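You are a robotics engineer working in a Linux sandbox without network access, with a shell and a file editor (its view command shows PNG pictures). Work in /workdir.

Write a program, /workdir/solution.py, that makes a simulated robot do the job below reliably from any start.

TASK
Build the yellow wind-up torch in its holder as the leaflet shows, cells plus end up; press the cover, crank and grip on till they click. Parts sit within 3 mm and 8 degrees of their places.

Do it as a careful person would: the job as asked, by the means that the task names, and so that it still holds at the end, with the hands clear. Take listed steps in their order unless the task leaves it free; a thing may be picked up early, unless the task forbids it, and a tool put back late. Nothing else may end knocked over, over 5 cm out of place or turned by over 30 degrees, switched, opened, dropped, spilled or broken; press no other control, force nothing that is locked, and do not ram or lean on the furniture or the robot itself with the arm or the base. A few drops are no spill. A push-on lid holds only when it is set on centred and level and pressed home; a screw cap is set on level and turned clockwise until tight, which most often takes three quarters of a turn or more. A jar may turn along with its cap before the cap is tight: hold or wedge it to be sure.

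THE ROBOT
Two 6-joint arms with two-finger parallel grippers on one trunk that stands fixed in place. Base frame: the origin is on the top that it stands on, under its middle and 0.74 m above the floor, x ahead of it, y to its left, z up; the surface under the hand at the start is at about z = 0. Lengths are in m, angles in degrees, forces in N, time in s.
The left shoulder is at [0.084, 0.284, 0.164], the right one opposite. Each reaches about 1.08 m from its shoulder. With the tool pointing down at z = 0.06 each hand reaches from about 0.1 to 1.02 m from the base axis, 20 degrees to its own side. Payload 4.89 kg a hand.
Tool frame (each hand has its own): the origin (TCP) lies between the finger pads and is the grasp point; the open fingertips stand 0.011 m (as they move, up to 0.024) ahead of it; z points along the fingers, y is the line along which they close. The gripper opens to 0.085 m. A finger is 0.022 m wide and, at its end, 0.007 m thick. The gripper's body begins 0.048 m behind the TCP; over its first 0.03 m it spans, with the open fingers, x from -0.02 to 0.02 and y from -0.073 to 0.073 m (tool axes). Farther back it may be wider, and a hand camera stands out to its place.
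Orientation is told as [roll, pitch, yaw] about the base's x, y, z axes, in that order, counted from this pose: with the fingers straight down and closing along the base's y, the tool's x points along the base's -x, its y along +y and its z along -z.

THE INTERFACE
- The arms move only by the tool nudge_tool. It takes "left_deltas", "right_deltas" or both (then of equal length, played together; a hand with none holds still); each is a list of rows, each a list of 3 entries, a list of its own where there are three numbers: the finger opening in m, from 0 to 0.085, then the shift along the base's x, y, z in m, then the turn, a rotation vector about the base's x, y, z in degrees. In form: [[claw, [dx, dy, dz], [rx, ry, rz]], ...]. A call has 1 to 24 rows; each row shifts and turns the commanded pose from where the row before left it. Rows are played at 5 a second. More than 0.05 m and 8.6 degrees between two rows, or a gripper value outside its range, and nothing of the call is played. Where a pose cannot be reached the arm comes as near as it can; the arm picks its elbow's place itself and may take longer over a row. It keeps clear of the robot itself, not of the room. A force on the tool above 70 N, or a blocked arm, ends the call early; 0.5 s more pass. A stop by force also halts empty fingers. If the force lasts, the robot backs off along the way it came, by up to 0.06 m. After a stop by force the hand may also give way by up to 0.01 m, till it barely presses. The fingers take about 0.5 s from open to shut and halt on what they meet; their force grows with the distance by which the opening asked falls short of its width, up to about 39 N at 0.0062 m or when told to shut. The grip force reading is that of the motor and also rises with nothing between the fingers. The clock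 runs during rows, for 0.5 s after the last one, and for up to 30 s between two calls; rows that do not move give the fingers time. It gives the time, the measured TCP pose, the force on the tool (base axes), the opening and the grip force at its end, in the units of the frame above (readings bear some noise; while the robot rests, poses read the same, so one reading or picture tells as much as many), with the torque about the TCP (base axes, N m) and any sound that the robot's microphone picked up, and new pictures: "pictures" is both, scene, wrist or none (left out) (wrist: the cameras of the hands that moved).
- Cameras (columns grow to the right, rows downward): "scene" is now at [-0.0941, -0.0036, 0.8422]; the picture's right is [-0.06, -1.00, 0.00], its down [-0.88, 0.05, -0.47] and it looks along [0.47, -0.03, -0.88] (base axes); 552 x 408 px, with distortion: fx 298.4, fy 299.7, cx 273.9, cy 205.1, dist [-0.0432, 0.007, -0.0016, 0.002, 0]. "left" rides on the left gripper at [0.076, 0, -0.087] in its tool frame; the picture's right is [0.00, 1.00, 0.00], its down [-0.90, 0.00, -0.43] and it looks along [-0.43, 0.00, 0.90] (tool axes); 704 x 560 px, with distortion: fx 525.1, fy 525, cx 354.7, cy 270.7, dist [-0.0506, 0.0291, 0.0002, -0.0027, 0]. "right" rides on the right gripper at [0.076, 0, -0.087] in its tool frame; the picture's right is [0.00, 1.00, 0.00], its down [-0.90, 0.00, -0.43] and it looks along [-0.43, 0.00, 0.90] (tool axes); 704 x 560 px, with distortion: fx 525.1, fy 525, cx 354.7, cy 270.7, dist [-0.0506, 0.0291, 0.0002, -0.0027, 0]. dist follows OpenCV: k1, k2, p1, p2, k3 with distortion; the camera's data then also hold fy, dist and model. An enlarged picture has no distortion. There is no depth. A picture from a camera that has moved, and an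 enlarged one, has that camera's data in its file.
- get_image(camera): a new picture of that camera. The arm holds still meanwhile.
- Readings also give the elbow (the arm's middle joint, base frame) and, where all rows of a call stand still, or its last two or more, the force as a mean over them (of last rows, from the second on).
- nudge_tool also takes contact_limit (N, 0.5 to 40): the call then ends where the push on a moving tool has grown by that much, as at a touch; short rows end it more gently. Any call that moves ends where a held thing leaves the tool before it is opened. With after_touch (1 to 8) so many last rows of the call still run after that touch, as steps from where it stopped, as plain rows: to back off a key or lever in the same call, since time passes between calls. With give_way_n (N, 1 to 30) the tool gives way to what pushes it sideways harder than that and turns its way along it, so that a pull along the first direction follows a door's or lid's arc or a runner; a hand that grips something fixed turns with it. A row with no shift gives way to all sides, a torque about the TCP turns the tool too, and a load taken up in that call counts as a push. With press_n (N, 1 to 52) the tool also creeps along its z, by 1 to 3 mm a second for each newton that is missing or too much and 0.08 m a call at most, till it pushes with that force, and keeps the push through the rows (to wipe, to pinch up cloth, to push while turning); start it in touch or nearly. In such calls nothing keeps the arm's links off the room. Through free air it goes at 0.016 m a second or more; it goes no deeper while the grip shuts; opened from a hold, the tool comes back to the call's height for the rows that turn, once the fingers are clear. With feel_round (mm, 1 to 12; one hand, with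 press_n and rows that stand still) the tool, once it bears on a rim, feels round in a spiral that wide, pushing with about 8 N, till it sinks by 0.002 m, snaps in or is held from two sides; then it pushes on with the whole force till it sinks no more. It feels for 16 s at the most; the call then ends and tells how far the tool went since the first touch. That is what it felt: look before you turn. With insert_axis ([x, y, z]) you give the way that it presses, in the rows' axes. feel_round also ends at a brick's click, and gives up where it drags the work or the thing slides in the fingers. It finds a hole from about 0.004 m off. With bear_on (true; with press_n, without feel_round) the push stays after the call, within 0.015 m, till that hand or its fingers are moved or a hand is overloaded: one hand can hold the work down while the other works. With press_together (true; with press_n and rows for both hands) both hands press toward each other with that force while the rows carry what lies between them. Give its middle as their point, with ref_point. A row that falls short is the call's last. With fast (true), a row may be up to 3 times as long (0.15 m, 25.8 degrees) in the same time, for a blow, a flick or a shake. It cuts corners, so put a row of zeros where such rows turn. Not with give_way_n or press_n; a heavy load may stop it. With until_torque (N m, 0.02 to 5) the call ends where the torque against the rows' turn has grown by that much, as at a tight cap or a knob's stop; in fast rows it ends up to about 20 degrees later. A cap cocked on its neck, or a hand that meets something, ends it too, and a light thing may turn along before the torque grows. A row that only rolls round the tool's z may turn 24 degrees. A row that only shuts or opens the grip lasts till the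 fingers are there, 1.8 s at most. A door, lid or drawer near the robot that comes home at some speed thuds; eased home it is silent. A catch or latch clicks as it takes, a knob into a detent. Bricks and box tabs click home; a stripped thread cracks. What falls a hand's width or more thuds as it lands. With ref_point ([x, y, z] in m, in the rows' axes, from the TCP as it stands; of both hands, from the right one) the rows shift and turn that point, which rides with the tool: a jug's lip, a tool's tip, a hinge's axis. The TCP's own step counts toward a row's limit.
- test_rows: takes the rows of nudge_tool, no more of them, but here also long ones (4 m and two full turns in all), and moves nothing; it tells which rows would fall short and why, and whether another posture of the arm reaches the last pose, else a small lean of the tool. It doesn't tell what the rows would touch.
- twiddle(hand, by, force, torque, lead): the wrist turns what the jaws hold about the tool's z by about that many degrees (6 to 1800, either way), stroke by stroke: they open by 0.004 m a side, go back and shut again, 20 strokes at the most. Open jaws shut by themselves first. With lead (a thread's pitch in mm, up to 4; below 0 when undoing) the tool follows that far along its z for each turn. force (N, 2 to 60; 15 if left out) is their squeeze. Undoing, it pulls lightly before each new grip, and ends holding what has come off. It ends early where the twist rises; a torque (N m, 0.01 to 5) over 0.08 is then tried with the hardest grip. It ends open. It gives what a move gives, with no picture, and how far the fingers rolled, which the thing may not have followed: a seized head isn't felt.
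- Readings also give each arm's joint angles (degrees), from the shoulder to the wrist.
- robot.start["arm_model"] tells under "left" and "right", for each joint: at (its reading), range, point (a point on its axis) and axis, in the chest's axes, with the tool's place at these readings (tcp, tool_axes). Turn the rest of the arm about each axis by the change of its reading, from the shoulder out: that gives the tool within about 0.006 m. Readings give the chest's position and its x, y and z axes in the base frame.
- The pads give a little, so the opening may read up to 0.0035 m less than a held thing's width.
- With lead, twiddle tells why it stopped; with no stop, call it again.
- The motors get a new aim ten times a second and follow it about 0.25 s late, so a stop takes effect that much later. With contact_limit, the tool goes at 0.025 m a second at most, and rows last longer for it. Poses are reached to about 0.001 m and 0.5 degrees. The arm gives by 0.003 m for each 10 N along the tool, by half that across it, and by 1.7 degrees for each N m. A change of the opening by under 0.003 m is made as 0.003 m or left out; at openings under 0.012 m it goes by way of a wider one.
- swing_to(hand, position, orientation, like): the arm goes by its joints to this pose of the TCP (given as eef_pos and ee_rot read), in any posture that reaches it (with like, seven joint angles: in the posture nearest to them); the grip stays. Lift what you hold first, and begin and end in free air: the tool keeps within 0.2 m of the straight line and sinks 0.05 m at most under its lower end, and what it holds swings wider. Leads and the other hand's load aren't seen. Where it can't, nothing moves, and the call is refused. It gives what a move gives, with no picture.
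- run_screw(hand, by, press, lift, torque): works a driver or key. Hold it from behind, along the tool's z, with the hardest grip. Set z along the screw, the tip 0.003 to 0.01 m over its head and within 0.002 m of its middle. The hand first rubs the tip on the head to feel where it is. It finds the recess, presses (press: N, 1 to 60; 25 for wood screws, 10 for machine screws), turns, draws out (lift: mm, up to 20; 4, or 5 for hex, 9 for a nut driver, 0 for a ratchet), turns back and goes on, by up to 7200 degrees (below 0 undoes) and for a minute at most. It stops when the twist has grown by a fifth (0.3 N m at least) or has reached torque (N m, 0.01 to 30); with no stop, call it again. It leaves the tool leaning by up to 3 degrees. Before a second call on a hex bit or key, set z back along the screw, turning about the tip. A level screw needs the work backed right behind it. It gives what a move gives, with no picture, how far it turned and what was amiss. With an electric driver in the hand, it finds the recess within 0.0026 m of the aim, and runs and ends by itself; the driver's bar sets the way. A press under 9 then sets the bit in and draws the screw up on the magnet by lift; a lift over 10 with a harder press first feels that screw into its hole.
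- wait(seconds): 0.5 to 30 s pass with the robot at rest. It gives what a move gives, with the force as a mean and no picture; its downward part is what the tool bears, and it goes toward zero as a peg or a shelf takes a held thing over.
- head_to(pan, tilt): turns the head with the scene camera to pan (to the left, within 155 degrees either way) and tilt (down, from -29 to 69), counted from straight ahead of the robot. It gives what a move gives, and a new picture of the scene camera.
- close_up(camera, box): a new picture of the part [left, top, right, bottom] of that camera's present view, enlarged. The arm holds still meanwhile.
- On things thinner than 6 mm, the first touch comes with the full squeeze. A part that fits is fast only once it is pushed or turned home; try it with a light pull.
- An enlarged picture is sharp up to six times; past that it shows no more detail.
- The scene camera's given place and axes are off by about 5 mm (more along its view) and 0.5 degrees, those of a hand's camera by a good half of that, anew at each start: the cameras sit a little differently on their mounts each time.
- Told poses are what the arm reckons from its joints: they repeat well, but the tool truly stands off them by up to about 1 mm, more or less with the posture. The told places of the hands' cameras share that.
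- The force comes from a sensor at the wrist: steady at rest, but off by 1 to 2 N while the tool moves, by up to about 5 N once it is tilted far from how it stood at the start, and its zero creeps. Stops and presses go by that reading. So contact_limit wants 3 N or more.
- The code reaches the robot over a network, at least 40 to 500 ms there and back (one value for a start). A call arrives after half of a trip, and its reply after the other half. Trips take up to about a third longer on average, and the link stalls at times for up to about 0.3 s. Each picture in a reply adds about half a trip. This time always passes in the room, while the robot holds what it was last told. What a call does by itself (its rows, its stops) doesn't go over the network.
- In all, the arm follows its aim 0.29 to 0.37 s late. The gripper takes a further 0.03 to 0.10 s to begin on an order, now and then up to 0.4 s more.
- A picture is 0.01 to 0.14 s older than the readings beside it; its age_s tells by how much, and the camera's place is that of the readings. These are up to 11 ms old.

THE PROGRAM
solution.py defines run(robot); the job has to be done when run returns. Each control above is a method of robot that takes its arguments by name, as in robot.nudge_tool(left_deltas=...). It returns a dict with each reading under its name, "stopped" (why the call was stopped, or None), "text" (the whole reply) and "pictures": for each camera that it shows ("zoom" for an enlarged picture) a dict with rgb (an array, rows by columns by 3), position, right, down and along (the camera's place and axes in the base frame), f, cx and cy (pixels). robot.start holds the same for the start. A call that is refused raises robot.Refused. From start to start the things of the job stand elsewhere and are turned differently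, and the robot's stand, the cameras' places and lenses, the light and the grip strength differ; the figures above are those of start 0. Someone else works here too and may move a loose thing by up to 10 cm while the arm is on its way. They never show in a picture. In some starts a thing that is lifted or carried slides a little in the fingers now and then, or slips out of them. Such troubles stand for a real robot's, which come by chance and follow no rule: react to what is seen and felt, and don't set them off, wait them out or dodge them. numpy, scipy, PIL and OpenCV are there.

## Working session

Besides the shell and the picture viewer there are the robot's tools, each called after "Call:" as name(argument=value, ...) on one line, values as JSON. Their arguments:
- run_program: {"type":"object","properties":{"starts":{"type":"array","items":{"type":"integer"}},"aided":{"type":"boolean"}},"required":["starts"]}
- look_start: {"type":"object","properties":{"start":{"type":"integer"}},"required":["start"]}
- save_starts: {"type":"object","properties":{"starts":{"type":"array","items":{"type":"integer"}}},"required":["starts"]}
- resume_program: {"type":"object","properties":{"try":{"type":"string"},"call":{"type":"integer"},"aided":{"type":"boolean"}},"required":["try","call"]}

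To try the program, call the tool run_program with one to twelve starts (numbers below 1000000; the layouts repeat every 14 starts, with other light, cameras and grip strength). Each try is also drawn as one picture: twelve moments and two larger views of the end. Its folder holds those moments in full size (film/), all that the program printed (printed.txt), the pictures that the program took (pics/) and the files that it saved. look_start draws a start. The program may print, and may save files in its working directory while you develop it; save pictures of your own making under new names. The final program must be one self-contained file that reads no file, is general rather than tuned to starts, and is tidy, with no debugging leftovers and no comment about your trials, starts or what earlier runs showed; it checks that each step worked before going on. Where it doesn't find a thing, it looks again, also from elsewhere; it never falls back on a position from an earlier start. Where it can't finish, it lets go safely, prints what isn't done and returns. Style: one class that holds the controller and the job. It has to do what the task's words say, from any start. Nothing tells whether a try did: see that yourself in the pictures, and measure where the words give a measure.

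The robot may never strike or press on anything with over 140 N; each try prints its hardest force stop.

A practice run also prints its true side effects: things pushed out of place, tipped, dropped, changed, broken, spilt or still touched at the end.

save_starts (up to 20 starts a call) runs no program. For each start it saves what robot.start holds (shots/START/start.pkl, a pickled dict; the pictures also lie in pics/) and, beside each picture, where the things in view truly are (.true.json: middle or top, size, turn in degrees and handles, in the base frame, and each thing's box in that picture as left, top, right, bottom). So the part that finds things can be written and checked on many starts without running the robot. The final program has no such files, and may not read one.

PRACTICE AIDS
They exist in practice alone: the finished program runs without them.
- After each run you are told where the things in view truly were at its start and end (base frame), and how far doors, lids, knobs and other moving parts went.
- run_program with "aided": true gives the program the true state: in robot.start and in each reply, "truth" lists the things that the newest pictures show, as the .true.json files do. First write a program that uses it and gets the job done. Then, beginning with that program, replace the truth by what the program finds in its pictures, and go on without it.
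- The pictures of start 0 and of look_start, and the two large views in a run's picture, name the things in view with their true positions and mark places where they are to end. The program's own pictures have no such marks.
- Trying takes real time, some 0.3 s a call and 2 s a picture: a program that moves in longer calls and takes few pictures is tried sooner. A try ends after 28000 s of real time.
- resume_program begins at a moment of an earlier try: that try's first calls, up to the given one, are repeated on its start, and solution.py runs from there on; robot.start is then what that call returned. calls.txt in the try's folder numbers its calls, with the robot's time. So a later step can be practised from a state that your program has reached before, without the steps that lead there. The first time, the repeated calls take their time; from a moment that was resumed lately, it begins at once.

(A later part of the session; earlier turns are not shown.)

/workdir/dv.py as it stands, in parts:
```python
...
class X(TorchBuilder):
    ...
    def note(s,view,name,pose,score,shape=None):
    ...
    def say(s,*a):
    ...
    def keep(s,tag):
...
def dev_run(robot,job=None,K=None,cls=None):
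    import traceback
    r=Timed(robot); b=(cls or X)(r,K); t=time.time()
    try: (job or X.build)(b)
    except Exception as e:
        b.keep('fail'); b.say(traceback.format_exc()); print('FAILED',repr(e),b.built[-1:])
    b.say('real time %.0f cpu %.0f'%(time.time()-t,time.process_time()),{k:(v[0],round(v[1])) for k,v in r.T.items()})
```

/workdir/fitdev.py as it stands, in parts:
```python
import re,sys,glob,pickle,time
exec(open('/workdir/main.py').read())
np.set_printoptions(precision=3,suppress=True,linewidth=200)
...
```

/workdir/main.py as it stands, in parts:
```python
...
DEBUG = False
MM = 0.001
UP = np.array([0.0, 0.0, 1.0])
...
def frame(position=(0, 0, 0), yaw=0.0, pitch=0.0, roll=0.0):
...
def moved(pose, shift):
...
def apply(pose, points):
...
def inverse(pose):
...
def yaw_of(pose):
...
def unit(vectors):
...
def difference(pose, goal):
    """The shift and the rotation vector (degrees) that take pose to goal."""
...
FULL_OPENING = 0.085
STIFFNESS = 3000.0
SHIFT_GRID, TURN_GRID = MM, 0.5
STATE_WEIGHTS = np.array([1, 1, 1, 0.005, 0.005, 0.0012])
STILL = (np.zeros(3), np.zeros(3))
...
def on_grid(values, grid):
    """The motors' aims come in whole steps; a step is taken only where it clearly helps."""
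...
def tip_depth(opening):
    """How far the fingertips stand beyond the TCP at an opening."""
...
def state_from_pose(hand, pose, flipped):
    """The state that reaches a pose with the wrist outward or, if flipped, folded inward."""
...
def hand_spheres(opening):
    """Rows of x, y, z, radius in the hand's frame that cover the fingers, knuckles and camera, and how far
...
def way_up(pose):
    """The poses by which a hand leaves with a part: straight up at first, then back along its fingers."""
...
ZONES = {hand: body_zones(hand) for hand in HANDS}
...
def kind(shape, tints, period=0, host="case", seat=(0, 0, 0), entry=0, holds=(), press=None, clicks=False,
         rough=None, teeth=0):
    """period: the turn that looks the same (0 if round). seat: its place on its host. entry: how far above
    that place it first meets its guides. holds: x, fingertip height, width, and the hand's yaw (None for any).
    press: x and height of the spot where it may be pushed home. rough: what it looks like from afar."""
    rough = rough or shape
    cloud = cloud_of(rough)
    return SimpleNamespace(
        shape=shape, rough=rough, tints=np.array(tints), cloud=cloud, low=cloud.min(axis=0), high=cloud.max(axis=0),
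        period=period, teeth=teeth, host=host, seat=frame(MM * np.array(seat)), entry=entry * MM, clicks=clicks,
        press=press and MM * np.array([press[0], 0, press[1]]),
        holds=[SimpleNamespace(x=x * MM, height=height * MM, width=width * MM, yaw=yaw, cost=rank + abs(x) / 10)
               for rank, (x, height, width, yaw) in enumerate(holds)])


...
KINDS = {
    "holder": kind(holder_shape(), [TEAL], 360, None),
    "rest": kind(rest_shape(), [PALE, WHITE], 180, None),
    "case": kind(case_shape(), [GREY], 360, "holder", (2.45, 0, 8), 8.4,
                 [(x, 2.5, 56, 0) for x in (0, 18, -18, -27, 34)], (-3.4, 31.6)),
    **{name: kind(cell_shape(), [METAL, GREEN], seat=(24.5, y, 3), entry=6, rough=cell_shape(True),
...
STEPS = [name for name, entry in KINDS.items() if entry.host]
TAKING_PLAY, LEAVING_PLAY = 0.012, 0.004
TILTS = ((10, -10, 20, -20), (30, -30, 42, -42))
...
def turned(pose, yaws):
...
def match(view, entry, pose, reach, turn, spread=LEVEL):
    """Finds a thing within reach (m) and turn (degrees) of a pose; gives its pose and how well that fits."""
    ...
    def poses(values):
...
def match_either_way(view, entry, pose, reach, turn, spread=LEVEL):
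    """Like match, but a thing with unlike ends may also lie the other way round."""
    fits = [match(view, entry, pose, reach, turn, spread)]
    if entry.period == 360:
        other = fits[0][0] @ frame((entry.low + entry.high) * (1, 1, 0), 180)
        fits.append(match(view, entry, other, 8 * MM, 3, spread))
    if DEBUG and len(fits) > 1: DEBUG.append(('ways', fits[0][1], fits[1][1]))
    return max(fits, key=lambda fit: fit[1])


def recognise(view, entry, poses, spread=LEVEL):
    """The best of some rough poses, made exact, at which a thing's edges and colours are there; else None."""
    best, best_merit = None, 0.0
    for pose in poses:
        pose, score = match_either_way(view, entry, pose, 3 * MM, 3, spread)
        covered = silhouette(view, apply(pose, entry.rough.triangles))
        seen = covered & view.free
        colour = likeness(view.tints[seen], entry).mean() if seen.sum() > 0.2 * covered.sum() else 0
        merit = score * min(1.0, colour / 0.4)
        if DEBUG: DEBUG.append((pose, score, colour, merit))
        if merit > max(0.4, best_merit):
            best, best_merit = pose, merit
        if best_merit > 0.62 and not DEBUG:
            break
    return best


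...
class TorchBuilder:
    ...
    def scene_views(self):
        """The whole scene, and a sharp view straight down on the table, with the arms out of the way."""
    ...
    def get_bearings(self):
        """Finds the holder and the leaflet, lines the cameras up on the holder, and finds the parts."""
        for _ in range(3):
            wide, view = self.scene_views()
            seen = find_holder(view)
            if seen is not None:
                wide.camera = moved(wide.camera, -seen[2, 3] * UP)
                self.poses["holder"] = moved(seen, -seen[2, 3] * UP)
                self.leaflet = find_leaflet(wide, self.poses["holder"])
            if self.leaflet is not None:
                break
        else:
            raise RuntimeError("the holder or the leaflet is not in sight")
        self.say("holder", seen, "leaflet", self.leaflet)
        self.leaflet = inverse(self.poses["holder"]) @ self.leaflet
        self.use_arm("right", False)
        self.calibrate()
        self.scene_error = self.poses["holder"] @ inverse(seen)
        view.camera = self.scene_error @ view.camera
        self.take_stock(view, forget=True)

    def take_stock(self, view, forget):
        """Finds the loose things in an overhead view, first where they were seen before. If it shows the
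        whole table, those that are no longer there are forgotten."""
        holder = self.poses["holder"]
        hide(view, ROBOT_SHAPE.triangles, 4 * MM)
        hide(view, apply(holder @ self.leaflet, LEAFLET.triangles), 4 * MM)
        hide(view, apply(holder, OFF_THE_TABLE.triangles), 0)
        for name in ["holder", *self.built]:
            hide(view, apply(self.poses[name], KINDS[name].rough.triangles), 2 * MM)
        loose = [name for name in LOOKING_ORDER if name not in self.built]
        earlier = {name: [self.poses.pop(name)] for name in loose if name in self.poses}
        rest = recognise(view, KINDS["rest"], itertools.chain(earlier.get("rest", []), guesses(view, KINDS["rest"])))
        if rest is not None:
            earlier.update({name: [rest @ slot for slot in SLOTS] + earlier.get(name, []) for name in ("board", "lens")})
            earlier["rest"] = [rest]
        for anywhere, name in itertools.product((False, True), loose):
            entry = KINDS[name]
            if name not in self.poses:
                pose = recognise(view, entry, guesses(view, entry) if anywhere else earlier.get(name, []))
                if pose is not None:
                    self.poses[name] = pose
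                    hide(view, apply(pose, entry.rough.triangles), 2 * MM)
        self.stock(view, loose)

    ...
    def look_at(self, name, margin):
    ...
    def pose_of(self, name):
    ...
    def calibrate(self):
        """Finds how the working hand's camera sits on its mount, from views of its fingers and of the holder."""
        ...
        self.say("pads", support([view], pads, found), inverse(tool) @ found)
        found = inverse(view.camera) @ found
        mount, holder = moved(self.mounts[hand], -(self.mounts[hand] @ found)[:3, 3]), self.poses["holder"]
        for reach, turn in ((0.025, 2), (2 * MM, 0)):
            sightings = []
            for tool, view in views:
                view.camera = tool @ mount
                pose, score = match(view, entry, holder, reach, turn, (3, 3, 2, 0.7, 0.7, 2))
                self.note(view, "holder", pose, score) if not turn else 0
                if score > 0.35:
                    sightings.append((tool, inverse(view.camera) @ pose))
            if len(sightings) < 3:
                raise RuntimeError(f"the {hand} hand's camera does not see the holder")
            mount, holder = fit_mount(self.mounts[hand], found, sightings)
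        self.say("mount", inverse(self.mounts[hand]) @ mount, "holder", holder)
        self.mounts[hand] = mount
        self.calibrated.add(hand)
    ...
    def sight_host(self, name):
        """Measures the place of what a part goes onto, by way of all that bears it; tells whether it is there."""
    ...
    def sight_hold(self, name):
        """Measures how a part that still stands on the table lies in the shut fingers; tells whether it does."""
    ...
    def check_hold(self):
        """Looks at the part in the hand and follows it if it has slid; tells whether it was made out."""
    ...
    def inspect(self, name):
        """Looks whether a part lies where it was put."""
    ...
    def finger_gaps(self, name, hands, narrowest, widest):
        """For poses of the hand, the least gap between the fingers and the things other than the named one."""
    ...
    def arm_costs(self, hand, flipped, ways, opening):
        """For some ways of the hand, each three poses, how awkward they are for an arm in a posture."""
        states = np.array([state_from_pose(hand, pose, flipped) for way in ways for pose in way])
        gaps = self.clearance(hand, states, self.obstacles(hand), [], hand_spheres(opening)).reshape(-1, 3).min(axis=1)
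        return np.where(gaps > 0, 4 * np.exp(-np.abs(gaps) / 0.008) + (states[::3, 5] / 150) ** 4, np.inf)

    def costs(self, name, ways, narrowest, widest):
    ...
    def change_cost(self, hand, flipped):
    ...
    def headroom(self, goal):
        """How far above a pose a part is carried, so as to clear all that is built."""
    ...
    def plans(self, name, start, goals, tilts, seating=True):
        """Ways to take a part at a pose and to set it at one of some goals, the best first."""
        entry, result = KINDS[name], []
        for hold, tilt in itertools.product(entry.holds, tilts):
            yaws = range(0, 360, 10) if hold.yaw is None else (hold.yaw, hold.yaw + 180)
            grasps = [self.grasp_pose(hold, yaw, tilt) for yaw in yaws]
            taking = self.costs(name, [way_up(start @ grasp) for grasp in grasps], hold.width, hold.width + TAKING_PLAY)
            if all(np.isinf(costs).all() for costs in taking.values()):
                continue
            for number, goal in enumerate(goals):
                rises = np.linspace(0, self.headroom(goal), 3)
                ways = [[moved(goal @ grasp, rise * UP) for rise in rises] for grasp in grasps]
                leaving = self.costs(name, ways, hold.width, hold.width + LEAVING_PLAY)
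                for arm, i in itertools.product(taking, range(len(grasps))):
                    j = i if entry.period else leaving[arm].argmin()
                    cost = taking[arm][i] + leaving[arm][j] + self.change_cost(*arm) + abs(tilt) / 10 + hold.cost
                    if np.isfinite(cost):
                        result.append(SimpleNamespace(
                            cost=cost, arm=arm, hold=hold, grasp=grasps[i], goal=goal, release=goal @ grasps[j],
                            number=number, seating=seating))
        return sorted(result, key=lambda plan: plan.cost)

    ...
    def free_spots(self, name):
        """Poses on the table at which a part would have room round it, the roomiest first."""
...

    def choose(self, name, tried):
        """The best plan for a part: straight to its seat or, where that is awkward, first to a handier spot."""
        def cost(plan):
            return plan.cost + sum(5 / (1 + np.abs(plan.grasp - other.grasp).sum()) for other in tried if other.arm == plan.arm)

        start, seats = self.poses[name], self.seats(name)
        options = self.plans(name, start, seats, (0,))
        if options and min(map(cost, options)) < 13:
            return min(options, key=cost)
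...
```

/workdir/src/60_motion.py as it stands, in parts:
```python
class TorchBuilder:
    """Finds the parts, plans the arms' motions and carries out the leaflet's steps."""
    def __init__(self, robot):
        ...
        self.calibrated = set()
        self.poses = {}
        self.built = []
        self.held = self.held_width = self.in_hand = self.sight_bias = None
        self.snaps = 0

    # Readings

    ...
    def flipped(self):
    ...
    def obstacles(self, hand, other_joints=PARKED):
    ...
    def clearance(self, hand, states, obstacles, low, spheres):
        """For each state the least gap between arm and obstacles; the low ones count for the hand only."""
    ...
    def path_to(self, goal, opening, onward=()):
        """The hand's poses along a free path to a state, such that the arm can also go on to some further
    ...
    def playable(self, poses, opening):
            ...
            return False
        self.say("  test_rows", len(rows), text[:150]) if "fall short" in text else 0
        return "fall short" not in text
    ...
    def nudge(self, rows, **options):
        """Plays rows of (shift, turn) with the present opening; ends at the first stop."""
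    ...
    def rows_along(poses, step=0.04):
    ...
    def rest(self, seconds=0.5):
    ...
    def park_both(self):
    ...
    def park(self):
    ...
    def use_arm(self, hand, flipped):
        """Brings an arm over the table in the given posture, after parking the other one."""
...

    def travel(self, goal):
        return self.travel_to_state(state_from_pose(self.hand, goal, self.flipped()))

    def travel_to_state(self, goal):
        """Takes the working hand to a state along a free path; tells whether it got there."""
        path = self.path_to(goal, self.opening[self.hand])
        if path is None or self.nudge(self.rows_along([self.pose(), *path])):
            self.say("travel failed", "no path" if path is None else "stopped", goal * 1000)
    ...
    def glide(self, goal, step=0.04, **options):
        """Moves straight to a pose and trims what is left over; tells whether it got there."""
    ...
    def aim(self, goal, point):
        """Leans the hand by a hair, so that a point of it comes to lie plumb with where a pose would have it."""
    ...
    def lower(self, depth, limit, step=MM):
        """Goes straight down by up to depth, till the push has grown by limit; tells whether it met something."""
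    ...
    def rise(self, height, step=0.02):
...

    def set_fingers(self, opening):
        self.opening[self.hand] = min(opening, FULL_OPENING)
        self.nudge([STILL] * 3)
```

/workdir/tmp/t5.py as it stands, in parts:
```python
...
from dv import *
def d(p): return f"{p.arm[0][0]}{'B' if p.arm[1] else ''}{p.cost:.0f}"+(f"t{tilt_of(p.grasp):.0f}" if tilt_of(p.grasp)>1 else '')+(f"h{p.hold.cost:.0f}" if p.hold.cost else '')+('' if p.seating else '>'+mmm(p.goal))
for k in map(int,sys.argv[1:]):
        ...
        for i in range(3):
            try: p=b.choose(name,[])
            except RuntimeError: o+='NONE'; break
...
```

```bash
cd /workdir; python - <<'E'
def sub(f,a,b,c=1):
    s=open(f).read(); assert s.count(a)>=1,(f,a); open(f,'w').write(s.replace(a,b,c))
f='src/60_motion.py'
sub(f,'''    def travel(self, goal):
        return self.travel_to_state(state_from_pose(self.hand, goal, self.flipped()))

    def travel_to_state(self, goal):
        """Takes the working hand to a state along a free path; tells whether it got there."""
        path = self.path_to(goal, self.opening[self.hand])
''','''    def state_at(self, pose):
        return state_from_pose(self.hand, pose, self.flipped())

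    def travel(self, goal, onward=()):
        return self.travel_to_state(self.state_at(goal), onward)

    def travel_to_state(self, goal, onward=()):
        """Takes the working hand to a state along a free path; tells whether it got there."""
        path = self.path_to(goal, self.opening[self.hand], onward)
''')
sub(f,"        self.snaps = 0\n","        self.snaps = 0\n        self.shunned = []\n")
sub(f,'''    def set_fingers(self, opening):
        self.opening[self.hand] = min(opening, FULL_OPENING)''','''    def set_fingers(self, opening):
        self.opening[self.hand] = min(opening, FULL_OPENING)''')
f='src/70_seeing.py'
sub(f,"self.take_stock(view, forget=True)","self.take_stock(view)")
sub(f,'''    def take_stock(self, view, forget):
        """Finds the loose things in an overhead view, first where they were seen before. If it shows the
        whole table, those that are no longer there are forgotten."""''','''    def take_stock(self, view):
        """Finds the loose things in an overhead view, first where they were seen before."""''')
f='src/80_job.py'
s=open(f).read()
s=s.replace('''        return np.where(gaps > 0, 4 * np.exp(-np.abs(gaps) / 0.008) + (states[::3, 5] / 150) ** 4, np.inf)
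''','''        costs = 4 * np.exp(-np.abs(gaps) / 0.008) + (states[::3, 5] / 150) ** 4
        for state in (state for other, state in self.shunned if other == hand):
            costs += 8 * np.exp(-np.linalg.norm((states[::3] - state) * STATE_WEIGHTS, axis=1) / 0.04)
        return np.where(gaps > 0, costs, np.inf)

    def shun(self, pose):
        """Makes plans avoid a pose of the working hand that did not work out."""
        self.shunned.append((self.hand, self.state_at(pose)))
''')
s=s.replace('''                            cost=cost, arm=arm, hold=hold, grasp=grasps[i], goal=goal, release=goal @ grasps[j],
                            number=number, seating=seating))''','''                            cost=cost, arm=arm, width=hold.width, start=start, grasp=grasps[i], goal=goal,
                            release=goal @ grasps[j], number=number, seating=seating))''')
a=s.index("    def choose(")
s=s[:a]+'''    def choose(self, name):
        """The best plan for a part: straight to its seat or, where that is awkward, first to a handier spot."""
        start, seats = self.poses[name], self.seats(name)
        options = self.plans(name, start, seats, (0,))
        if options and options[0].cost < 13:
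            return options[0]
        onward = [(plan.cost, spot) for spot in self.free_spots(name)[:8] for plan in self.plans(name, spot, seats, (0,))[:1]]
        onward = sorted(onward, key=lambda pair: pair[0])[:4]
        for tilts in ((0,), *TILTS):
            options += self.plans(name, start, seats, [tilt for tilt in tilts if tilt])
            for plan in self.plans(name, start, [spot for _, spot in onward], tilts, seating=False):
                plan.cost += onward[plan.number][0] + 1
                options.append(plan)
            if any(plan.cost < 13 for plan in options):
                break
        if not options:
            raise RuntimeError(f"no arm can get at the {name}")
        return min(options, key=lambda plan: plan.cost)

    # Handling a part

    def prepare(self, name, plan):
        """Makes sure that the hand can get to where it is to let go. A large part would hide its seat,
        so that is measured now, with the hand empty."""
        above = moved(plan.release, self.headroom(plan.goal) * UP)
        if plan.seating and KINDS[name].large:
            self.opening[self.hand] = plan.width + LEAVING_PLAY
            ready = self.travel(above, [plan.release])
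            if ready:
                self.rest()
                ready = self.sight_host(name)
        else:
            ready = self.path_to(self.state_at(above), plan.width + LEAVING_PLAY, [plan.release]) is not None
        if not ready:
            self.shun(plan.release)
        return ready

    def take(self, name, plan):
        """Grasps a part and lifts it; tells whether it is in the hand. A part that is gone is forgotten."""
        entry, opening = KINDS[name], plan.width + TAKING_PLAY
        self.opening[self.hand] = opening
        grasp, low, high = way_up(plan.start @ plan.grasp)
        if not self.travel(high, [low, grasp]):
            self.shun(grasp)
            return False
        self.rest()
        view = self.look_at(name, 0.012)
        pose, score = match_either_way(view, entry, self.poses.pop(name), 0.01, 6)
        self.note(view, name, pose, score)
        if score < 0.42:
            self.last_seen[name] = plan.start
            return False
        self.poses[name] = pose if entry.period else moved(plan.start, pose[:3, 3] - plan.start[:3, 3])
        grasp, low, high = way_up(self.poses[name] @ plan.grasp)
        if np.linalg.norm(difference(self.pose(), high)[1]) > 20:
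            return False
        if not self.travel(high, [low, grasp]):
            self.shun(grasp)
            return False
        if self.glide(low, 0.005, contact_limit=6) and self.glide(grasp, 0.004, contact_limit=6):
            self.set_fingers(0)
            self.say("width", self.width() * 1000, self.force())
            if abs(self.width() - plan.width + MM) < 3 * MM and self.sight_hold(name):
                self.nudge(self.rows_along([self.pose(), low], 0.004) + self.rows_along([low, high]))
                if self.holding():
                    return True
            self.set_fingers(opening)
        self.say("take failed", inverse(grasp) @ self.pose(), self.force())
        self.nudge(self.rows_along([self.pose(), low, high], 0.01))
        self.shun(grasp)
        self.forget(name)
        return False

    def forget(self, name):
        if name in self.poses:
            self.last_seen[name] = self.pose_of(name)
            del self.poses[name]

    def holding(self):
        """Tells whether a part is still between the fingers; one that has slipped out is forgotten."""
        if self.held and self.width() < self.held_width - 2.5 * MM:
            self.say("LOST", self.held, self.width() * 1000, self.pose_of(self.held))
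            self.forget(self.held)
            self.held = None
        return bool(self.held)

    def place(self, name, plan):
        """Sets the held part at the plan's goal and lets go, but only once it is in its guides; gives how far
        above the goal it then was, or None if it did not get there."""
        entry, height = KINDS[name], self.headroom(plan.goal)
        guide = entry.entry * plan.seating
        if not self.travel(moved(plan.release, height * UP), [plan.release]):
            return None
        for offset in (0, 0, MM, -MM) if plan.seating else (0,):
            self.rest()
            if not (self.holding() and self.check_hold()):
                return None
            if plan.seating and not entry.large:
                self.sight_host(name)
            goal = self.seats(name)[plan.number] if plan.seating else plan.goal
            aimed = moved(goal, offset * unit(self.pose()[:3, 0] * (1, 1, 0)))
            if not entry.period:
                aimed = aimed @ frame(yaw=yaw_of(inverse(goal) @ self.pose_of(name)))
            hand = aimed @ inverse(self.in_hand)
            above, near = moved(hand, height * UP), moved(hand, (guide + 3 * MM) * UP)
            if not self.has_room(name, hand, above):
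                return None
            if self.glide(above) and self.glide(near, 0.005, contact_limit=6):
                if not entry.large:
                    self.aim(near, self.in_hand[:3, 3])
                self.say("  near", (inverse(goal) @ self.pose_of(name)))
                self.lower(guide + (3 if name == "button" else 5) * MM, 5)
                self.say("  low", (inverse(goal) @ self.pose_of(name)), self.force())
                self.ease()
                if self.holding() and self.check_hold():
                    x, y, gap = self.pose_of(name)[:3, 3] - aimed[:3, 3]
                    self.say("  offset", inverse(goal) @ self.pose_of(name), self.force())
                    if gap < max(2 * MM, guide - 3 * MM) and np.hypot(x, y) < 2 * MM:
                        self.let_go(plan, goal)
                        return gap
            self.rise(above[2, 3] - self.pose()[2, 3], 0.01)
        return None

    def has_room(self, name, hand, above):
        """Tells whether the hand, with the part as it now lies in it, fits at a pose and above it."""
        opening = self.held_width + LEAVING_PLAY
        gaps = self.clearance(self.hand, [self.state_at(hand), self.state_at(above)], self.obstacles(self.hand), [],
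                              hand_spheres(opening))
        self.say("  room", gaps * 1000, self.finger_gaps(name, [hand], self.held_width, opening) * 1000)
        return gaps.min() > -0.006 and self.finger_gaps(name, [hand], self.held_width, opening)[0] > -MM

    def ease(self):
        """Takes back a push on what is under the hand, so that it does not sink when it lets go."""
        if self.force()[2] > 3:
            self.nudge([(round(self.force()[2] / STIFFNESS / MM - 0.3) * MM * UP, np.zeros(3)), STILL])

    def let_go(self, plan, goal):
        name, self.held = self.held, None
        self.poses[name] = goal
        self.set_fingers(plan.width + LEAVING_PLAY)
        self.rise(max(self.headroom(goal), KINDS[name].high[2] + 0.012), 0.01)

    def put_down(self):
        """Stands the held part on the table, wherever there is room for it and for the hand."""
        name, width = self.held, self.held_width + MM
        goals = [goal for spot in self.free_spots(name)[:40]
                 for goal in turned(spot, (0,) if KINDS[name].large else range(0, 360, 45))]
        hands = [goal @ inverse(self.in_hand) for goal in goals]
        ways = [[moved(hand, rise * UP) for rise in np.linspace(0, self.headroom(goals[0]), 3)] for hand in hands]
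        for _ in range(5):
            costs = self.arm_costs(self.hand, self.flipped(), ways, width + LEAVING_PLAY) + np.linspace(0, 3, len(ways))
            plan = SimpleNamespace(width=width, goal=goals[costs.argmin()], release=hands[costs.argmin()], seating=False)
            self.say("put down", name, plan.goal, costs.min())
            if self.place(name, plan) is not None or not self.holding():
                return
            self.shun(plan.release)
        self.lower(self.pose_of(name)[2, 3] + 0.01, 5, 0.003)
        self.ease()
        self.let_go(plan, self.pose_of(name))
        self.forget(name)

    def press(self, name):
        """Pushes a part home with the shut fingertips; tells whether it clicked or came down to its seat."""
        entry, snaps = KINDS[name], self.snaps
        spot = apply(self.poses[name], entry.press) + tip_depth(0) * UP
        ways = [[frame(spot + rise * UP, yaw) for rise in (0, 0.012, 0.03)] for yaw in range(0, 360, 15)]
        for _ in range(5):
            cost, arm, number = min((cost + 3 * self.change_cost(*arm), arm, number)
                                    for arm, costs in self.costs(name, ways, 0, 0).items()
                                    for number, cost in enumerate(costs))
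            if np.isinf(cost):
                return False
            self.take_up(*arm)
            home, near, high = ways[number]
            self.opening[self.hand] = 0
            if self.travel(high, [home]) and self.glide(near, 0.005, contact_limit=6):
                break
            self.shun(home)
        else:
            return False
        self.lower(0.014, 6)
        for _ in range(16):
            gap, force = self.pose()[2, 3] - home[2, 3], self.force()[2]
            self.say("  press", gap * 1000, self.force(), self.snaps)
            done = self.snaps > snaps if entry.clicks else gap < 0.7 * MM
            if done or force > 56 or gap < -2.5 * MM - force * 0.05 * MM:
                break
            self.nudge([(on_grid(self.force() * (1, 1, 0) / STIFFNESS / 2, SHIFT_GRID) - 2 * MM * UP, np.zeros(3))])
        self.rise(0.03 + force / STIFFNESS, 0.01)
        self.set_fingers(0.04)
        return done or (force > 56 and gap < 0.7 * MM)

    def take_up(self, hand, flipped):
        self.use_arm(hand, flipped)
        if hand not in self.calibrated:
            self.calibrate()

    # The job

    def find(self, name):
        self.take_stock(self.scene_views()[1])
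        if name not in self.poses:
            raise RuntimeError(f"the {name} is nowhere to be seen")

    def secure(self, name, loose):
        """Presses a part that has been set in its guides if it is still loose; tells whether it then sits right."""
        self.built.append(name)
        pressed = not loose or KINDS[name].press is None or self.press(name)
        self.say("pressed", pressed) if loose else 0
        if pressed and self.inspect(name):
            return True
        self.say("NOT SECURE", name)
        self.built.remove(name)
        self.forget(name)
        return False

    def fit(self, name):
        """Carries out one step of the leaflet."""
        self.shunned = []
        for _ in range(16):
            if name not in self.poses:
                self.find(name)
            plan = self.choose(name)
            self.say("==", name, plan.arm, "cost", float(plan.cost), "seating", plan.seating, plan.grasp, plan.goal)
            self.take_up(*plan.arm)
            snaps = self.snaps
            if not (self.prepare(name, plan) and self.take(name, plan)):
                continue
            gap = self.place(name, plan)
            if gap is None and self.holding():
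                self.shun(plan.release)
                self.put_down()
            elif gap is not None and plan.seating:
                if self.secure(name, self.snaps == snaps if KINDS[name].clicks else gap > MM):
                    return
        raise RuntimeError(f"the {name} could not be fitted")

    def build(self):
        self.park_both()
        self.get_bearings()
        for name in STEPS:
            self.keep(name)
            self.fit(name)

    def withdraw(self):
        """Sets down what is still held and takes the hands away."""
        if self.hand and self.holding():
            self.put_down()
        self.park()

    def run(self):
        for stage in (self.build, self.withdraw):
            try:
                stage()
            except (RuntimeError, self.robot.Refused) as trouble:
                self.keep("fail")
                print(f"Stopped: {trouble}.")
        missing = [name for name in STEPS if name not in self.built]
        print(f"Not fitted: {', '.join(missing)}." if missing else "The torch is built.")


def run(robot):
    TorchBuilder(robot).run()
'''
open(f,'w').write(s)
sub('src/60_motion.py',"        self.poses = {}\n","        self.poses, self.last_seen = {}, {}\n")
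sub('src/35_parts.py',"period=period, teeth=teeth,","large=cloud[:, 0].max() > 0.05, period=period, teeth=teeth,")
sub('dv.py',"(job or X.build)(b)","(job or X.run)(b)")
sub('tmp/t5.py',"b.choose(name,[])","b.choose(name)")
sub('tmp/t5.py',"""+(f"h{p.hold.cost:.0f}" if p.hold.cost else '')""","""+f"w{p.width*1000:.0f}\"""")
E
cat > final.py <<'E'
"""Strips the development lines from main.py and writes solution.py."""
import re,sys
out=[]
for l in open('/workdir/main.py'):
    t=l.strip()
    if re.match(r'self\.(note|say|stock|keep)\(',t) or t.startswith(('if DEBUG','DEBUG =')): continue
    out.append(l.replace(' and not DEBUG',''))
s=''.join(out); assert 'DEBUG' not in s and 'self.say' not in s and 'self.note' not in s
compile(s,'s','exec'); open(sys.argv[1] if len(sys.argv)>1 else '/workdir/solution.py','w').write(s)
E
cat > devsol.sh <<'E'
sh /workdir/build.sh
cat > /workdir/solution.py <<'F'
import sys; sys.path.insert(0,'/workdir')
from dv import *
def run(robot): dev_run(robot)
F
E
sh devsol.sh; python final.py tmp/final.py; wc tmp/final.py; python tmp/t5.py 3; head -20 fitdev.py | cut -c1-200; cat build.sh
```

```text
 1673 10113 83912 tmp/final.py
3 case:r4w56 cel1:r5w14 cel2:r5w14 cel3:r8w14 dyno:r1w8 whir:r5w10 blur:l4w10 redr:r3w12 boad:rB6w8 butn:rB2w10 lens:rB3w38 refr:rB8t20w36 covr:rB2w56 crak:l3w16 grip:l0w14 5
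import re,sys,glob,pickle,time
exec(open('/workdir/main.py').read())
np.set_printoptions(precision=3,suppress=True,linewidth=200)
from PIL import Image
def view_of(d,x=None):
    A=np.array([d['right'],d['down'],d['along']],float); U,_,V=np.linalg.svd(A); A=U@V; p=np.array(d['position'],float)
    if x is not None: p=p+A.T@x[:3]; A=Rotation.from_rotvec(x[3:6]).as_matrix()@A
    T=np.eye(4); T[:3,:3]=A.T; T[:3,3]=p; rgb=d['rgb']
    if 'dist' in d and np.any(d['dist']):
        K=np.array([[d['f'],0,d['cx']],[0,d.get('fy',d['f']),d['cy']],[0,0,1.]]); K2=K.copy(); K2[1,1]=d['f']
        rgb=cv2.undistort(rgb,K,np.array(d['dist'],float),None,K2)
    return make_view(rgb,T,d['f'],(d['cx'],d['cy']))
def LV(pat):
    out=[]
    for f in sorted(glob.glob(pat)):
        xf=f.rsplit('/',1)[0]+'/x.npy'
        v=view_of(pickle.load(open(f,'rb')),np.load(xf) if glob.glob(xf) else None); v.name=f; out.append(v)
    return out
def draw(v,items,crop=True,size=480,flip=True,count=1500):
    im=v.rgb.copy(); allp=[]
cat src/*.py > main.py
```

Call:
run_program(starts=[14,18,21,31,33,34,36,38,39,40,41,35], aided=true)

```text
start 14: the program ran to its end; ended at 715 s after 547 calls; force stops 0; side effects: none; picture: runs/020_start14/film.png
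truly, at the start (base frame, m): bottom case middle [0.267, 0.268, 0.016], turned -87.0 degrees; dynamo middle [0.151, 0.136, 0.01], turned -91.0 degrees; white gear middle [0.198, 0.127, 0.006], turned -83.0 degrees; blue gear middle [0.053, 0.172, 0.006], turned -63.0 degrees; switch board middle [0.004, -0.151, 0.018], turned -74.0 degrees; triple reflector middle [0.197, -0.217, 0.013], turned -111.0 degrees; flat lens middle [0.015, -0.189, 0.018], turned -74.0 degrees; top cover middle [0.267, -0.309, 0.014], turned -87.0 degrees; gear carton middle [0.53, 0.44, 0.065], turned -87.0 degrees; leaflet middle [0.427, 0.084, 0.133], turned -88.0 degrees; dynamo carton middle [0.54, -0.41, 0.05], turned -94.0 degrees
truly, at the end (base frame, m): bottom case middle [0.165, -0.012, 0.024], turned -90.0 degrees; red gear middle [0.169, -0.009, 0.043], turned -134.0 degrees; push button middle [0.165, -0.052, 0.042], turned -65.0 degrees; top cover middle [0.165, -0.012, 0.033], turned -90.0 degrees; crank arm middle [0.075, -0.316, 0.008], turned -15.0 degrees; crank grip middle [0.069, -0.202, 0.008], turned -87.0 degrees
truly, parts that move: sample box inner wall turns from 90 (shut) to 0 (open) degrees: 0 at the start, 0 to 0 on the way, 0 at the end; sample box wall top turns from 90 (shut) to 0 (open) degrees: -0 at the start, -0 to -0 on the way, -0 at the end; sample box right front ear turns from 90 (shut) to 0 (open) degrees: -0 at the start, -0 to -0 on the way, -0 at the end; sample box front wall turns from 90 (shut) to 0 (open) degrees: -0 at the start, -0 to -0 on the way, -0 at the end
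Stopped: the crank could not be fitted.
Not fitted: crank, grip.

start 18: the program ran to its end; ended at 398 s after 195 calls; force stops 0; side effects: none; picture: runs/020_start18/film.png
truly, at the start (base frame, m): bottom case middle [0.031, -0.145, 0.016], turned 110.0 degrees; short cell middle [0.173, -0.162, 0.009], turned 53.0 degrees; short cell middle [0.133, -0.164, 0.009], turned 138.0 degrees; short cell middle [0.209, -0.127, 0.009], turned -157.0 degrees; dynamo middle [0.265, -0.029, 0.01], turned 98.0 degrees; white gear middle [0.187, -0.256, 0.006], turned 68.0 degrees; blue gear middle [0.312, -0.001, 0.006], turned 83.0 degrees; red gear middle [0.314, -0.246, 0.013], turned 76.0 degrees; switch board middle [0.306, 0.137, 0.018], turned 104.0 degrees; triple reflector middle [0.233, 0.241, 0.013], turned 71.0 degrees; flat lens middle [0.296, 0.176, 0.018], turned 104.0 degrees; top cover middle [0.043, 0.186, 0.014], turned 84.0 degrees; crank arm middle [0.3, 0.234, 0.008], turned 135.0 degrees; crank grip middle [0.114, 0.213, 0.008], turned 108.0 degrees; slotted rest middle [0.301, 0.157, 0.005], turned 104.0 degrees
truly, at the end (base frame, m): bottom case middle [0.135, 0.013, 0.024], turned 90.0 degrees; short cell middle [0.151, 0.037, 0.02], turned 74.0 degrees; short cell middle [0.133, -0.164, 0.009], turned 138.0 degrees; short cell middle [0.118, 0.038, 0.02], turned 143.0 degrees; dynamo middle [0.265, -0.029, 0.01], turned 98.0 degrees; white gear middle [0.187, -0.256, 0.006], turned 68.0 degrees; blue gear middle [0.312, -0.001, 0.006], turned 83.0 degrees; red gear middle [0.314, -0.246, 0.013], turned 76.0 degrees; switch board middle [0.306, 0.137, 0.018], turned 104.0 degrees; push button middle [0.21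, 0.094, 0.009], turned 68.0 degrees; triple reflector middle [0.233, 0.241, 0.013], turned 71.0 degrees; flat lens middle [0.296, 0.176, 0.018], turned 104.0 degrees; top cover middle [0.043, 0.186, 0.014], turned 84.0 degrees; crank arm middle [0.3, 0.234, 0.008], turned 135.0 degrees; crank grip middle [0.114, 0.213, 0.008], turned 108.0 degrees
Stopped: no arm can get at the cell 3.
Not fitted: cell 3, dynamo, white gear, blue gear, red gear, board, button, lens, reflector, cover, crank, grip.

start 21: the program ran to its end; ended at 1184 s after 607 calls; force stops 0; side effects: none; picture: runs/020_start21/film.png
truly, at the start (base frame, m): bottom case middle [0.028, -0.251, 0.016], turned 78.0 degrees; dynamo middle [0.24, -0.035, 0.01], turned 78.0 degrees; white gear middle [0.169, -0.23, 0.006], turned 120.0 degrees; blue gear middle [0.3, -0.083, 0.006], turned 120.0 degrees; red gear middle [0.258, -0.264, 0.013], turned 109.0 degrees; switch board middle [0.254, 0.055, 0.018], turned 55.0 degrees; triple reflector middle [0.186, 0.199, 0.013], turned 90.0 degrees; flat lens middle [0.277, 0.087, 0.018], turned 55.0 degrees; top cover middle [0.034, 0.147, 0.014], turned 70.0 degrees; crank arm middle [0.137, 0.25, 0.008], turned 172.0 degrees; slotted rest middle [0.266, 0.071, 0.005], turned 55.0 degrees
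truly, at the end (base frame, m): bottom case middle [0.135, 0.013, 0.024], turned 90.0 degrees; short cell middle [-0.033, -0.088, 0.009], turned 117.0 degrees; short cell middle [0.152, 0.038, 0.02], turned 140.0 degrees; short cell middle [0.119, 0.038, 0.02], turned 64.0 degrees; dynamo middle [0.24, -0.035, 0.01], turned 78.0 degrees; white gear middle [0.169, -0.23, 0.006], turned 120.0 degrees; blue gear middle [0.3, -0.083, 0.006], turned 120.0 degrees; red gear middle [0.258, -0.264, 0.013], turned 109.0 degrees; switch board middle [0.254, 0.055, 0.018], turned 55.0 degrees; triple reflector middle [0.186, 0.199, 0.013], turned 90.0 degrees; flat lens middle [0.277, 0.087, 0.018], turned 55.0 degrees; top cover middle [0.034, 0.147, 0.014], turned 70.0 degrees; crank arm middle [0.137, 0.25, 0.008], turned 172.0 degrees
truly, parts that move: sample box inner wall turns from 90 (shut) to 0 (open) degrees: 0 at the start, 0 to 0 on the way, 0 at the end; sample box wall top turns from 90 (shut) to 0 (open) degrees: -0 at the start, -0 to -0 on the way, -0 at the end
Stopped: the cell 3 could not be fitted.
Not fitted: cell 3, dynamo, white gear, blue gear, red gear, board, button, lens, reflector, cover, crank, grip.

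start 31: the program ran to its end; ended at 762 s after 576 calls; force stops 0; side effects: none; picture: runs/020_start31/film.png
truly, at the start (base frame, m): bottom case middle [0.26, 0.19, 0.016], turned -92.0 degrees; short cell middle [0.317, 0.054, 0.009], turned -92.0 degrees; short cell middle [0.097, 0.109, 0.009], turned -22.0 degrees; short cell middle [0.32, 0.254, 0.009], turned 5.0 degrees; dynamo middle [0.122, 0.164, 0.01], turned -79.0 degrees; white gear middle [0.184, 0.193, 0.006], turned -60.0 degrees; blue gear middle [0.024, 0.161, 0.006], turned -100.0 degrees; switch board middle [0.007, -0.143, 0.018], turned -76.0 degrees; triple reflector middle [0.061, -0.088, 0.013], turned -119.0 degrees; flat lens middle [0.017, -0.182, 0.018], turned -76.0 degrees; top cover middle [0.255, -0.257, 0.014], turned -116.0 degrees; crank arm middle [-0.014, -0.247, 0.008], turned -24.0 degrees; crank grip middle [0.158, -0.185, 0.008], turned -128.0 degrees; leaflet middle [0.477, -0.001, 0.133], turned -80.0 degrees; gear carton middle [0.53, 0.44, 0.065], turned -87.0 degrees; dynamo carton middle [0.54, -0.41, 0.05], turned -94.0 degrees
truly, at the end (base frame, m): bottom case middle [0.165, -0.013, 0.024], turned -90.0 degrees; push button middle [0.166, -0.052, 0.042], turned -26.0 degrees; triple reflector middle [0.166, -0.066, 0.024], turned -90.0 degrees; top cover middle [0.165, -0.013, 0.033], turned -90.0 degrees; crank arm middle [0.17, -0.025, 0.054], turned -89.0 degrees; crank grip middle [0.17, -0.041, 0.061], turned -138.0 degrees
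truly, parts that move: sample box inner wall turns from 90 (shut) to 0 (open) degrees: 0 at the start, 0 to 0 on the way, 0 at the end
The torch is built.

start 33: the program ran to its end; ended at 919 s after 642 calls; force stops 0; side effects: none; picture: runs/020_start33/film.png
truly, at the start (base frame, m): bottom case middle [0.26, 0.199, 0.016], turned -99.0 degrees; dynamo middle [0.024, 0.078, 0.01], turned -107.0 degrees; white gear middle [0.072, 0.139, 0.006], turned -65.0 degrees; blue gear middle [0.172, 0.203, 0.006], turned -95.0 degrees; red gear middle [0.015, 0.242, 0.013], turned -58.0 degrees; switch board middle [0.03, -0.084, 0.018], turned -98.0 degrees; triple reflector middle [0.037, -0.191, 0.013], turned -77.0 degrees; flat lens middle [0.025, -0.124, 0.018], turned -98.0 degrees; top cover middle [0.283, -0.169, 0.014], turned -91.0 degrees; crank arm middle [0.17, -0.206, 0.008], turned -22.0 degrees; gear carton middle [0.53, 0.44, 0.065], turned -87.0 degrees; leaflet middle [0.443, -0.054, 0.133], turned -87.0 degrees; dynamo carton middle [0.54, -0.41, 0.05], turned -94.0 degrees
truly, at the end (base frame, m): bottom case middle [0.165, -0.013, 0.024], turned -90.0 degrees; push button middle [0.165, -0.052, 0.042], turned -156.0 degrees; triple reflector middle [0.165, -0.066, 0.024], turned -89.0 degrees; top cover middle [0.165, -0.013, 0.033], turned -90.0 degrees; crank arm middle [0.169, -0.024, 0.054], turned -90.0 degrees; crank grip middle [0.169, -0.04, 0.061], turned -73.0 degrees
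truly, parts that move: sample box inner wall turns from 90 (shut) to 0 (open) degrees: 0 at the start, 0 to 0 on the way, 0 at the end
The torch is built.

start 34: the program ran to its end; ended at 252 s after 196 calls; force stops 0; side effects: none; picture: runs/020_start34/film.png
truly, at the start (base frame, m): bottom case middle [0.273, 0.268, 0.016], turned -99.0 degrees; short cell middle [0.261, 0.027, 0.009], turned -92.0 degrees; short cell middle [0.175, 0.144, 0.009], turned -36.0 degrees; short cell middle [0.302, 0.136, 0.009], turned -19.0 degrees; dynamo middle [0.254, 0.139, 0.01], turned -56.0 degrees; white gear middle [0.023, 0.111, 0.006], turned -52.0 degrees; blue gear middle [0.098, 0.135, 0.006], turned -101.0 degrees; switch board middle [-0.014, -0.147, 0.018], turned -91.0 degrees; triple reflector middle [0.193, -0.217, 0.013], turned -104.0 degrees; flat lens middle [-0.014, -0.187, 0.018], turned -91.0 degrees; top cover middle [0.276, -0.2, 0.014], turned -94.0 degrees; crank grip middle [0.214, -0.305, 0.008], turned -84.0 degrees; leaflet middle [0.464, -0.052, 0.133], turned -98.0 degrees; gear carton middle [0.53, 0.44, 0.065], turned -87.0 degrees; dynamo carton middle [0.54, -0.41, 0.05], turned -94.0 degrees
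truly, at the end (base frame, m): bottom case middle [0.165, -0.013, 0.024], turned -90.0 degrees; short cell middle [0.149, -0.037, 0.02], turned -103.0 degrees; short cell middle [0.165, -0.037, 0.02], turned 74.0 degrees; short cell middle [0.181, -0.037, 0.02], turned 31.0 degrees; dynamo middle [0.2, 0.084, 0.018], turned -3.0 degrees; white gear middle [0.023, 0.111, 0.006], turned -52.0 degrees; blue gear middle [0.098, 0.135, 0.006], turned -101.0 degrees; red gear middle [0.087, 0.275, 0.013], turned -73.0 degrees; switch board middle [-0.014, -0.147, 0.018], turned -91.0 degrees; push button middle [0.263, -0.026, 0.009], turned -56.0 degrees; triple reflector middle [0.193, -0.217, 0.013], turned -104.0 degrees; flat lens middle [-0.014, -0.187, 0.018], turned -91.0 degrees; top cover middle [0.276, -0.2, 0.014], turned -94.0 degrees; crank arm middle [0.022, -0.288, 0.008], turned -20.0 degrees; crank grip middle [0.214, -0.305, 0.008], turned -84.0 degrees
Stopped: the dynamo is nowhere to be seen.
Not fitted: dynamo, white gear, blue gear, red gear, board, button, lens, reflector, cover, crank, grip.

start 36: the program ran to its end; ended at 907 s after 577 calls; force stops 0; side effects: none; picture: runs/020_start36/film.png
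truly, at the start (base frame, m): bottom case middle [0.293, 0.26, 0.016], turned -123.0 degrees; dynamo middle [0.233, 0.145, 0.01], turned -102.0 degrees; white gear middle [-0.004, 0.203, 0.006], turned -101.0 degrees; blue gear middle [0.116, 0.146, 0.006], turned -59.0 degrees; switch board middle [0.007, -0.094, 0.018], turned -109.0 degrees; triple reflector middle [0.261, -0.089, 0.013], turned -82.0 degrees; flat lens middle [-0.006, -0.132, 0.018], turned -109.0 degrees; top cover middle [0.302, -0.205, 0.014], turned -70.0 degrees; crank arm middle [0.116, -0.308, 0.008], turned 1.0 degrees; leaflet middle [0.483, -0.071, 0.133], turned -91.0 degrees; gear carton middle [0.53, 0.44, 0.065], turned -87.0 degrees; dynamo carton middle [0.54, -0.41, 0.05], turned -94.0 degrees
truly, at the end (base frame, m): bottom case middle [0.165, -0.013, 0.024], turned -90.0 degrees; push button middle [0.165, -0.052, 0.042], turned -109.0 degrees; triple reflector middle [0.165, -0.067, 0.024], turned -90.0 degrees; top cover middle [0.165, -0.013, 0.033], turned -90.0 degrees; crank arm middle [0.17, -0.024, 0.054], turned -89.0 degrees; crank grip middle [0.17, -0.041, 0.061], turned -102.0 degrees
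truly, parts that move: sample box inner wall turns from 90 (shut) to 0 (open) degrees: 0 at the start, 0 to 0 on the way, 0 at the end; sample box wall top turns from 90 (shut) to 0 (open) degrees: -0 at the start, -0 to -0 on the way, -0 at the end; sample box right front ear turns from 90 (shut) to 0 (open) degrees: -0 at the start, -0 to -0 on the way, -0 at the end; sample box front wall turns from 90 (shut) to 0 (open) degrees: -0 at the start, -0 to -0 on the way, -0 at the end
The torch is built.

start 38: the program ran to its end; ended at 1112 s after 790 calls; force stops 0; side effects: none; picture: runs/020_start38/film.png
truly, at the start (base frame, m): bottom case middle [0.308, 0.109, 0.016], turned -55.0 degrees; dynamo middle [0.047, 0.086, 0.01], turned -73.0 degrees; white gear middle [0.151, 0.258, 0.006], turned -89.0 degrees; blue gear middle [0.143, 0.155, 0.006], turned -74.0 degrees; red gear middle [-0.015, 0.16, 0.013], turned -74.0 degrees; switch board middle [0.044, -0.175, 0.018], turned -122.0 degrees; triple reflector middle [0.152, -0.26, 0.013], turned -94.0 degrees; flat lens middle [0.023, -0.209, 0.018], turned -122.0 degrees; top cover middle [0.291, -0.179, 0.014], turned -89.0 degrees; crank arm middle [-0.002, -0.268, 0.008], turned -17.0 degrees; leaflet middle [0.509, 0.019, 0.133], turned -92.0 degrees; gear carton middle [0.53, 0.44, 0.065], turned -87.0 degrees; dynamo carton middle [0.54, -0.41, 0.05], turned -94.0 degrees
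truly, at the end (base frame, m): bottom case middle [0.165, -0.012, 0.024], turned -90.0 degrees; push button middle [0.166, -0.052, 0.042], turned 9.0 degrees; top cover middle [0.165, -0.012, 0.033], turned -90.0 degrees; crank arm middle [0.169, -0.024, 0.054], turned -91.0 degrees; crank grip middle [0.281, -0.285, 0.008], turned -70.0 degrees
truly, parts that move: sample box inner wall turns from 90 (shut) to 0 (open) degrees: 0 at the start, 0 to 0 on the way, 0 at the end; sample box wall top turns from 90 (shut) to 0 (open) degrees: -0 at the start, -0 to -0 on the way, -0 at the end
Stopped: no arm can get at the crank.
Not fitted: crank, grip.

start 39: the program ran to its end; ended at 920 s after 597 calls; force stops 0; side effects: none; picture: runs/020_start39/film.png
truly, at the start (base frame, m): bottom case middle [0.277, 0.244, 0.016], turned -76.0 degrees; dynamo middle [0.121, 0.139, 0.01], turned -100.0 degrees; white gear middle [0.05, 0.244, 0.006], turned -95.0 degrees; blue gear middle [0.061, 0.139, 0.006], turned -96.0 degrees; red gear middle [-0.002, 0.231, 0.013], turned -91.0 degrees; switch board middle [0.026, -0.108, 0.018], turned -96.0 degrees; triple reflector middle [0.154, -0.22, 0.013], turned -115.0 degrees; flat lens middle [0.022, -0.148, 0.018], turned -96.0 degrees; top cover middle [0.298, -0.195, 0.014], turned -91.0 degrees; gear carton middle [0.53, 0.44, 0.065], turned -87.0 degrees; leaflet middle [0.447, -0.002, 0.133], turned -92.0 degrees; dynamo carton middle [0.54, -0.41, 0.05], turned -94.0 degrees
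truly, at the end (base frame, m): bottom case middle [0.165, -0.012, 0.024], turned -90.0 degrees; red gear middle [0.169, -0.009, 0.043], turned -41.0 degrees; push button middle [0.165, -0.052, 0.042], turned 15.0 degrees; triple reflector middle [0.165, -0.066, 0.024], turned -89.0 degrees; top cover middle [0.165, -0.012, 0.033], turned -90.0 degrees; crank arm middle [0.093, -0.316, 0.008], turned -17.0 degrees; crank grip middle [0.162, -0.323, 0.008], turned -91.0 degrees
truly, parts that move: sample box inner wall turns from 90 (shut) to 0 (open) degrees: 0 at the start, 0 to 0 on the way, 0 at the end; sample box wall top turns from 90 (shut) to 0 (open) degrees: -0 at the start, -0 to -0 on the way, -0 at the end
Stopped: the crank could not be fitted.
Not fitted: crank, grip.

start 40: the program ran to its end; ended at 1292 s after 930 calls; force stops 0; side effects: none; picture: runs/020_start40/film.png
truly, at the start (base frame, m): bottom case middle [0.279, 0.145, 0.016], turned -87.0 degrees; short cell middle [0.195, 0.136, 0.009], turned -79.0 degrees; short cell middle [0.102, 0.159, 0.009], turned -68.0 degrees; dynamo middle [0.067, 0.062, 0.01], turned -123.0 degrees; white gear middle [0.178, 0.189, 0.006], turned -108.0 degrees; blue gear middle [0.0, 0.142, 0.006], turned -73.0 degrees; red gear middle [0.011, 0.268, 0.013], turned -74.0 degrees; switch board middle [0.052, -0.153, 0.018], turned -90.0 degrees; triple reflector middle [0.223, -0.173, 0.013], turned -75.0 degrees; flat lens middle [0.052, -0.193, 0.018], turned -90.0 degrees; top cover middle [0.239, -0.306, 0.014], turned -88.0 degrees; crank grip middle [0.135, -0.273, 0.008], turned -121.0 degrees; leaflet middle [0.465, -0.028, 0.133], turned -101.0 degrees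; gear carton middle [0.53, 0.44, 0.065], turned -87.0 degrees; dynamo carton middle [0.54, -0.41, 0.05], turned -94.0 degrees
truly, at the end (base frame, m): bottom case middle [0.165, -0.012, 0.024], turned -90.0 degrees; short cell middle [0.182, -0.037, 0.02], turned -39.0 degrees; short cell middle [0.166, -0.037, 0.02], turned 62.0 degrees; short cell middle [0.149, -0.037, 0.02], turned -80.0 degrees; dynamo middle [0.157, 0.042, 0.021], turned 148.0 degrees; white gear middle [0.172, 0.029, 0.028], turned -29.0 degrees; blue gear middle [0.16, 0.012, 0.032], turned -102.0 degrees; red gear middle [0.17, -0.009, 0.043], turned -4.0 degrees; switch board middle [0.166, -0.052, 0.025], turned -90.0 degrees; push button middle [0.166, -0.052, 0.042], turned 30.0 degrees; triple reflector middle [0.165, -0.066, 0.024], turned -90.0 degrees; flat lens middle [0.165, -0.078, 0.025], turned -90.0 degrees; top cover middle [0.199, -0.179, 0.018], turned -95.0 degrees; crank arm middle [0.087, -0.267, 0.008], turned -32.0 degrees; crank grip middle [0.135, -0.273, 0.008], turned -121.0 degrees
truly, parts that move: sample box inner wall turns from 90 (shut) to 0 (open) degrees: 0 at the start, 0 to 0 on the way, 0 at the end
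Stopped: the cover could not be fitted.
Not fitted: cover, crank, grip.

start 41: the simulator could not run this start; take another

start 35: the program ran to its end; ended at 258 s after 162 calls; force stops 0; side effects: none; picture: runs/020_start35/film.png
truly, at the start (base frame, m): bottom case middle [0.028, -0.251, 0.016], turned 78.0 degrees; short cell middle [-0.033, -0.088, 0.009], turned 117.0 degrees; short cell middle [0.212, -0.107, 0.009], turned 125.0 degrees; short cell middle [0.12, -0.265, 0.009], turned -166.0 degrees; dynamo middle [0.24, -0.035, 0.01], turned 78.0 degrees; white gear middle [0.169, -0.23, 0.006], turned 120.0 degrees; blue gear middle [0.301, -0.083, 0.006], turned 120.0 degrees; red gear middle [0.258, -0.264, 0.013], turned 109.0 degrees; switch board middle [0.254, 0.055, 0.018], turned 55.0 degrees; triple reflector middle [0.186, 0.199, 0.013], turned 90.0 degrees; flat lens middle [0.277, 0.088, 0.018], turned 55.0 degrees; top cover middle [0.034, 0.147, 0.014], turned 70.0 degrees; crank arm middle [0.137, 0.25, 0.008], turned 172.0 degrees; crank grip middle [0.219, 0.258, 0.008], turned 107.0 degrees; slotted rest middle [0.266, 0.071, 0.005], turned 55.0 degrees
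truly, at the end (base frame, m): bottom case middle [0.135, 0.012, 0.024], turned 90.0 degrees; short cell middle [-0.033, -0.088, 0.009], turned 117.0 degrees; short cell middle [0.152, 0.037, 0.02], turned 144.0 degrees; short cell middle [0.119, 0.037, 0.02], turned 84.0 degrees; dynamo middle [0.24, -0.035, 0.01], turned 78.0 degrees; white gear middle [0.169, -0.23, 0.006], turned 120.0 degrees; blue gear middle [0.301, -0.083, 0.006], turned 120.0 degrees; red gear middle [0.258, -0.264, 0.013], turned 109.0 degrees; switch board middle [0.254, 0.055, 0.018], turned 55.0 degrees; push button middle [0.144, 0.189, 0.009], turned 78.0 degrees; triple reflector middle [0.186, 0.199, 0.013], turned 90.0 degrees; flat lens middle [0.277, 0.088, 0.018], turned 55.0 degrees; top cover middle [0.034, 0.147, 0.014], turned 70.0 degrees; crank arm middle [0.137, 0.25, 0.008], turned 172.0 degrees; crank grip middle [0.219, 0.258, 0.008], turned 107.0 degrees
Stopped: the cell 2 is nowhere to be seen.
Not fitted: cell 2, cell 3, dynamo, white gear, blue gear, red gear, board, button, lens, reflector, cover, crank, grip.
```

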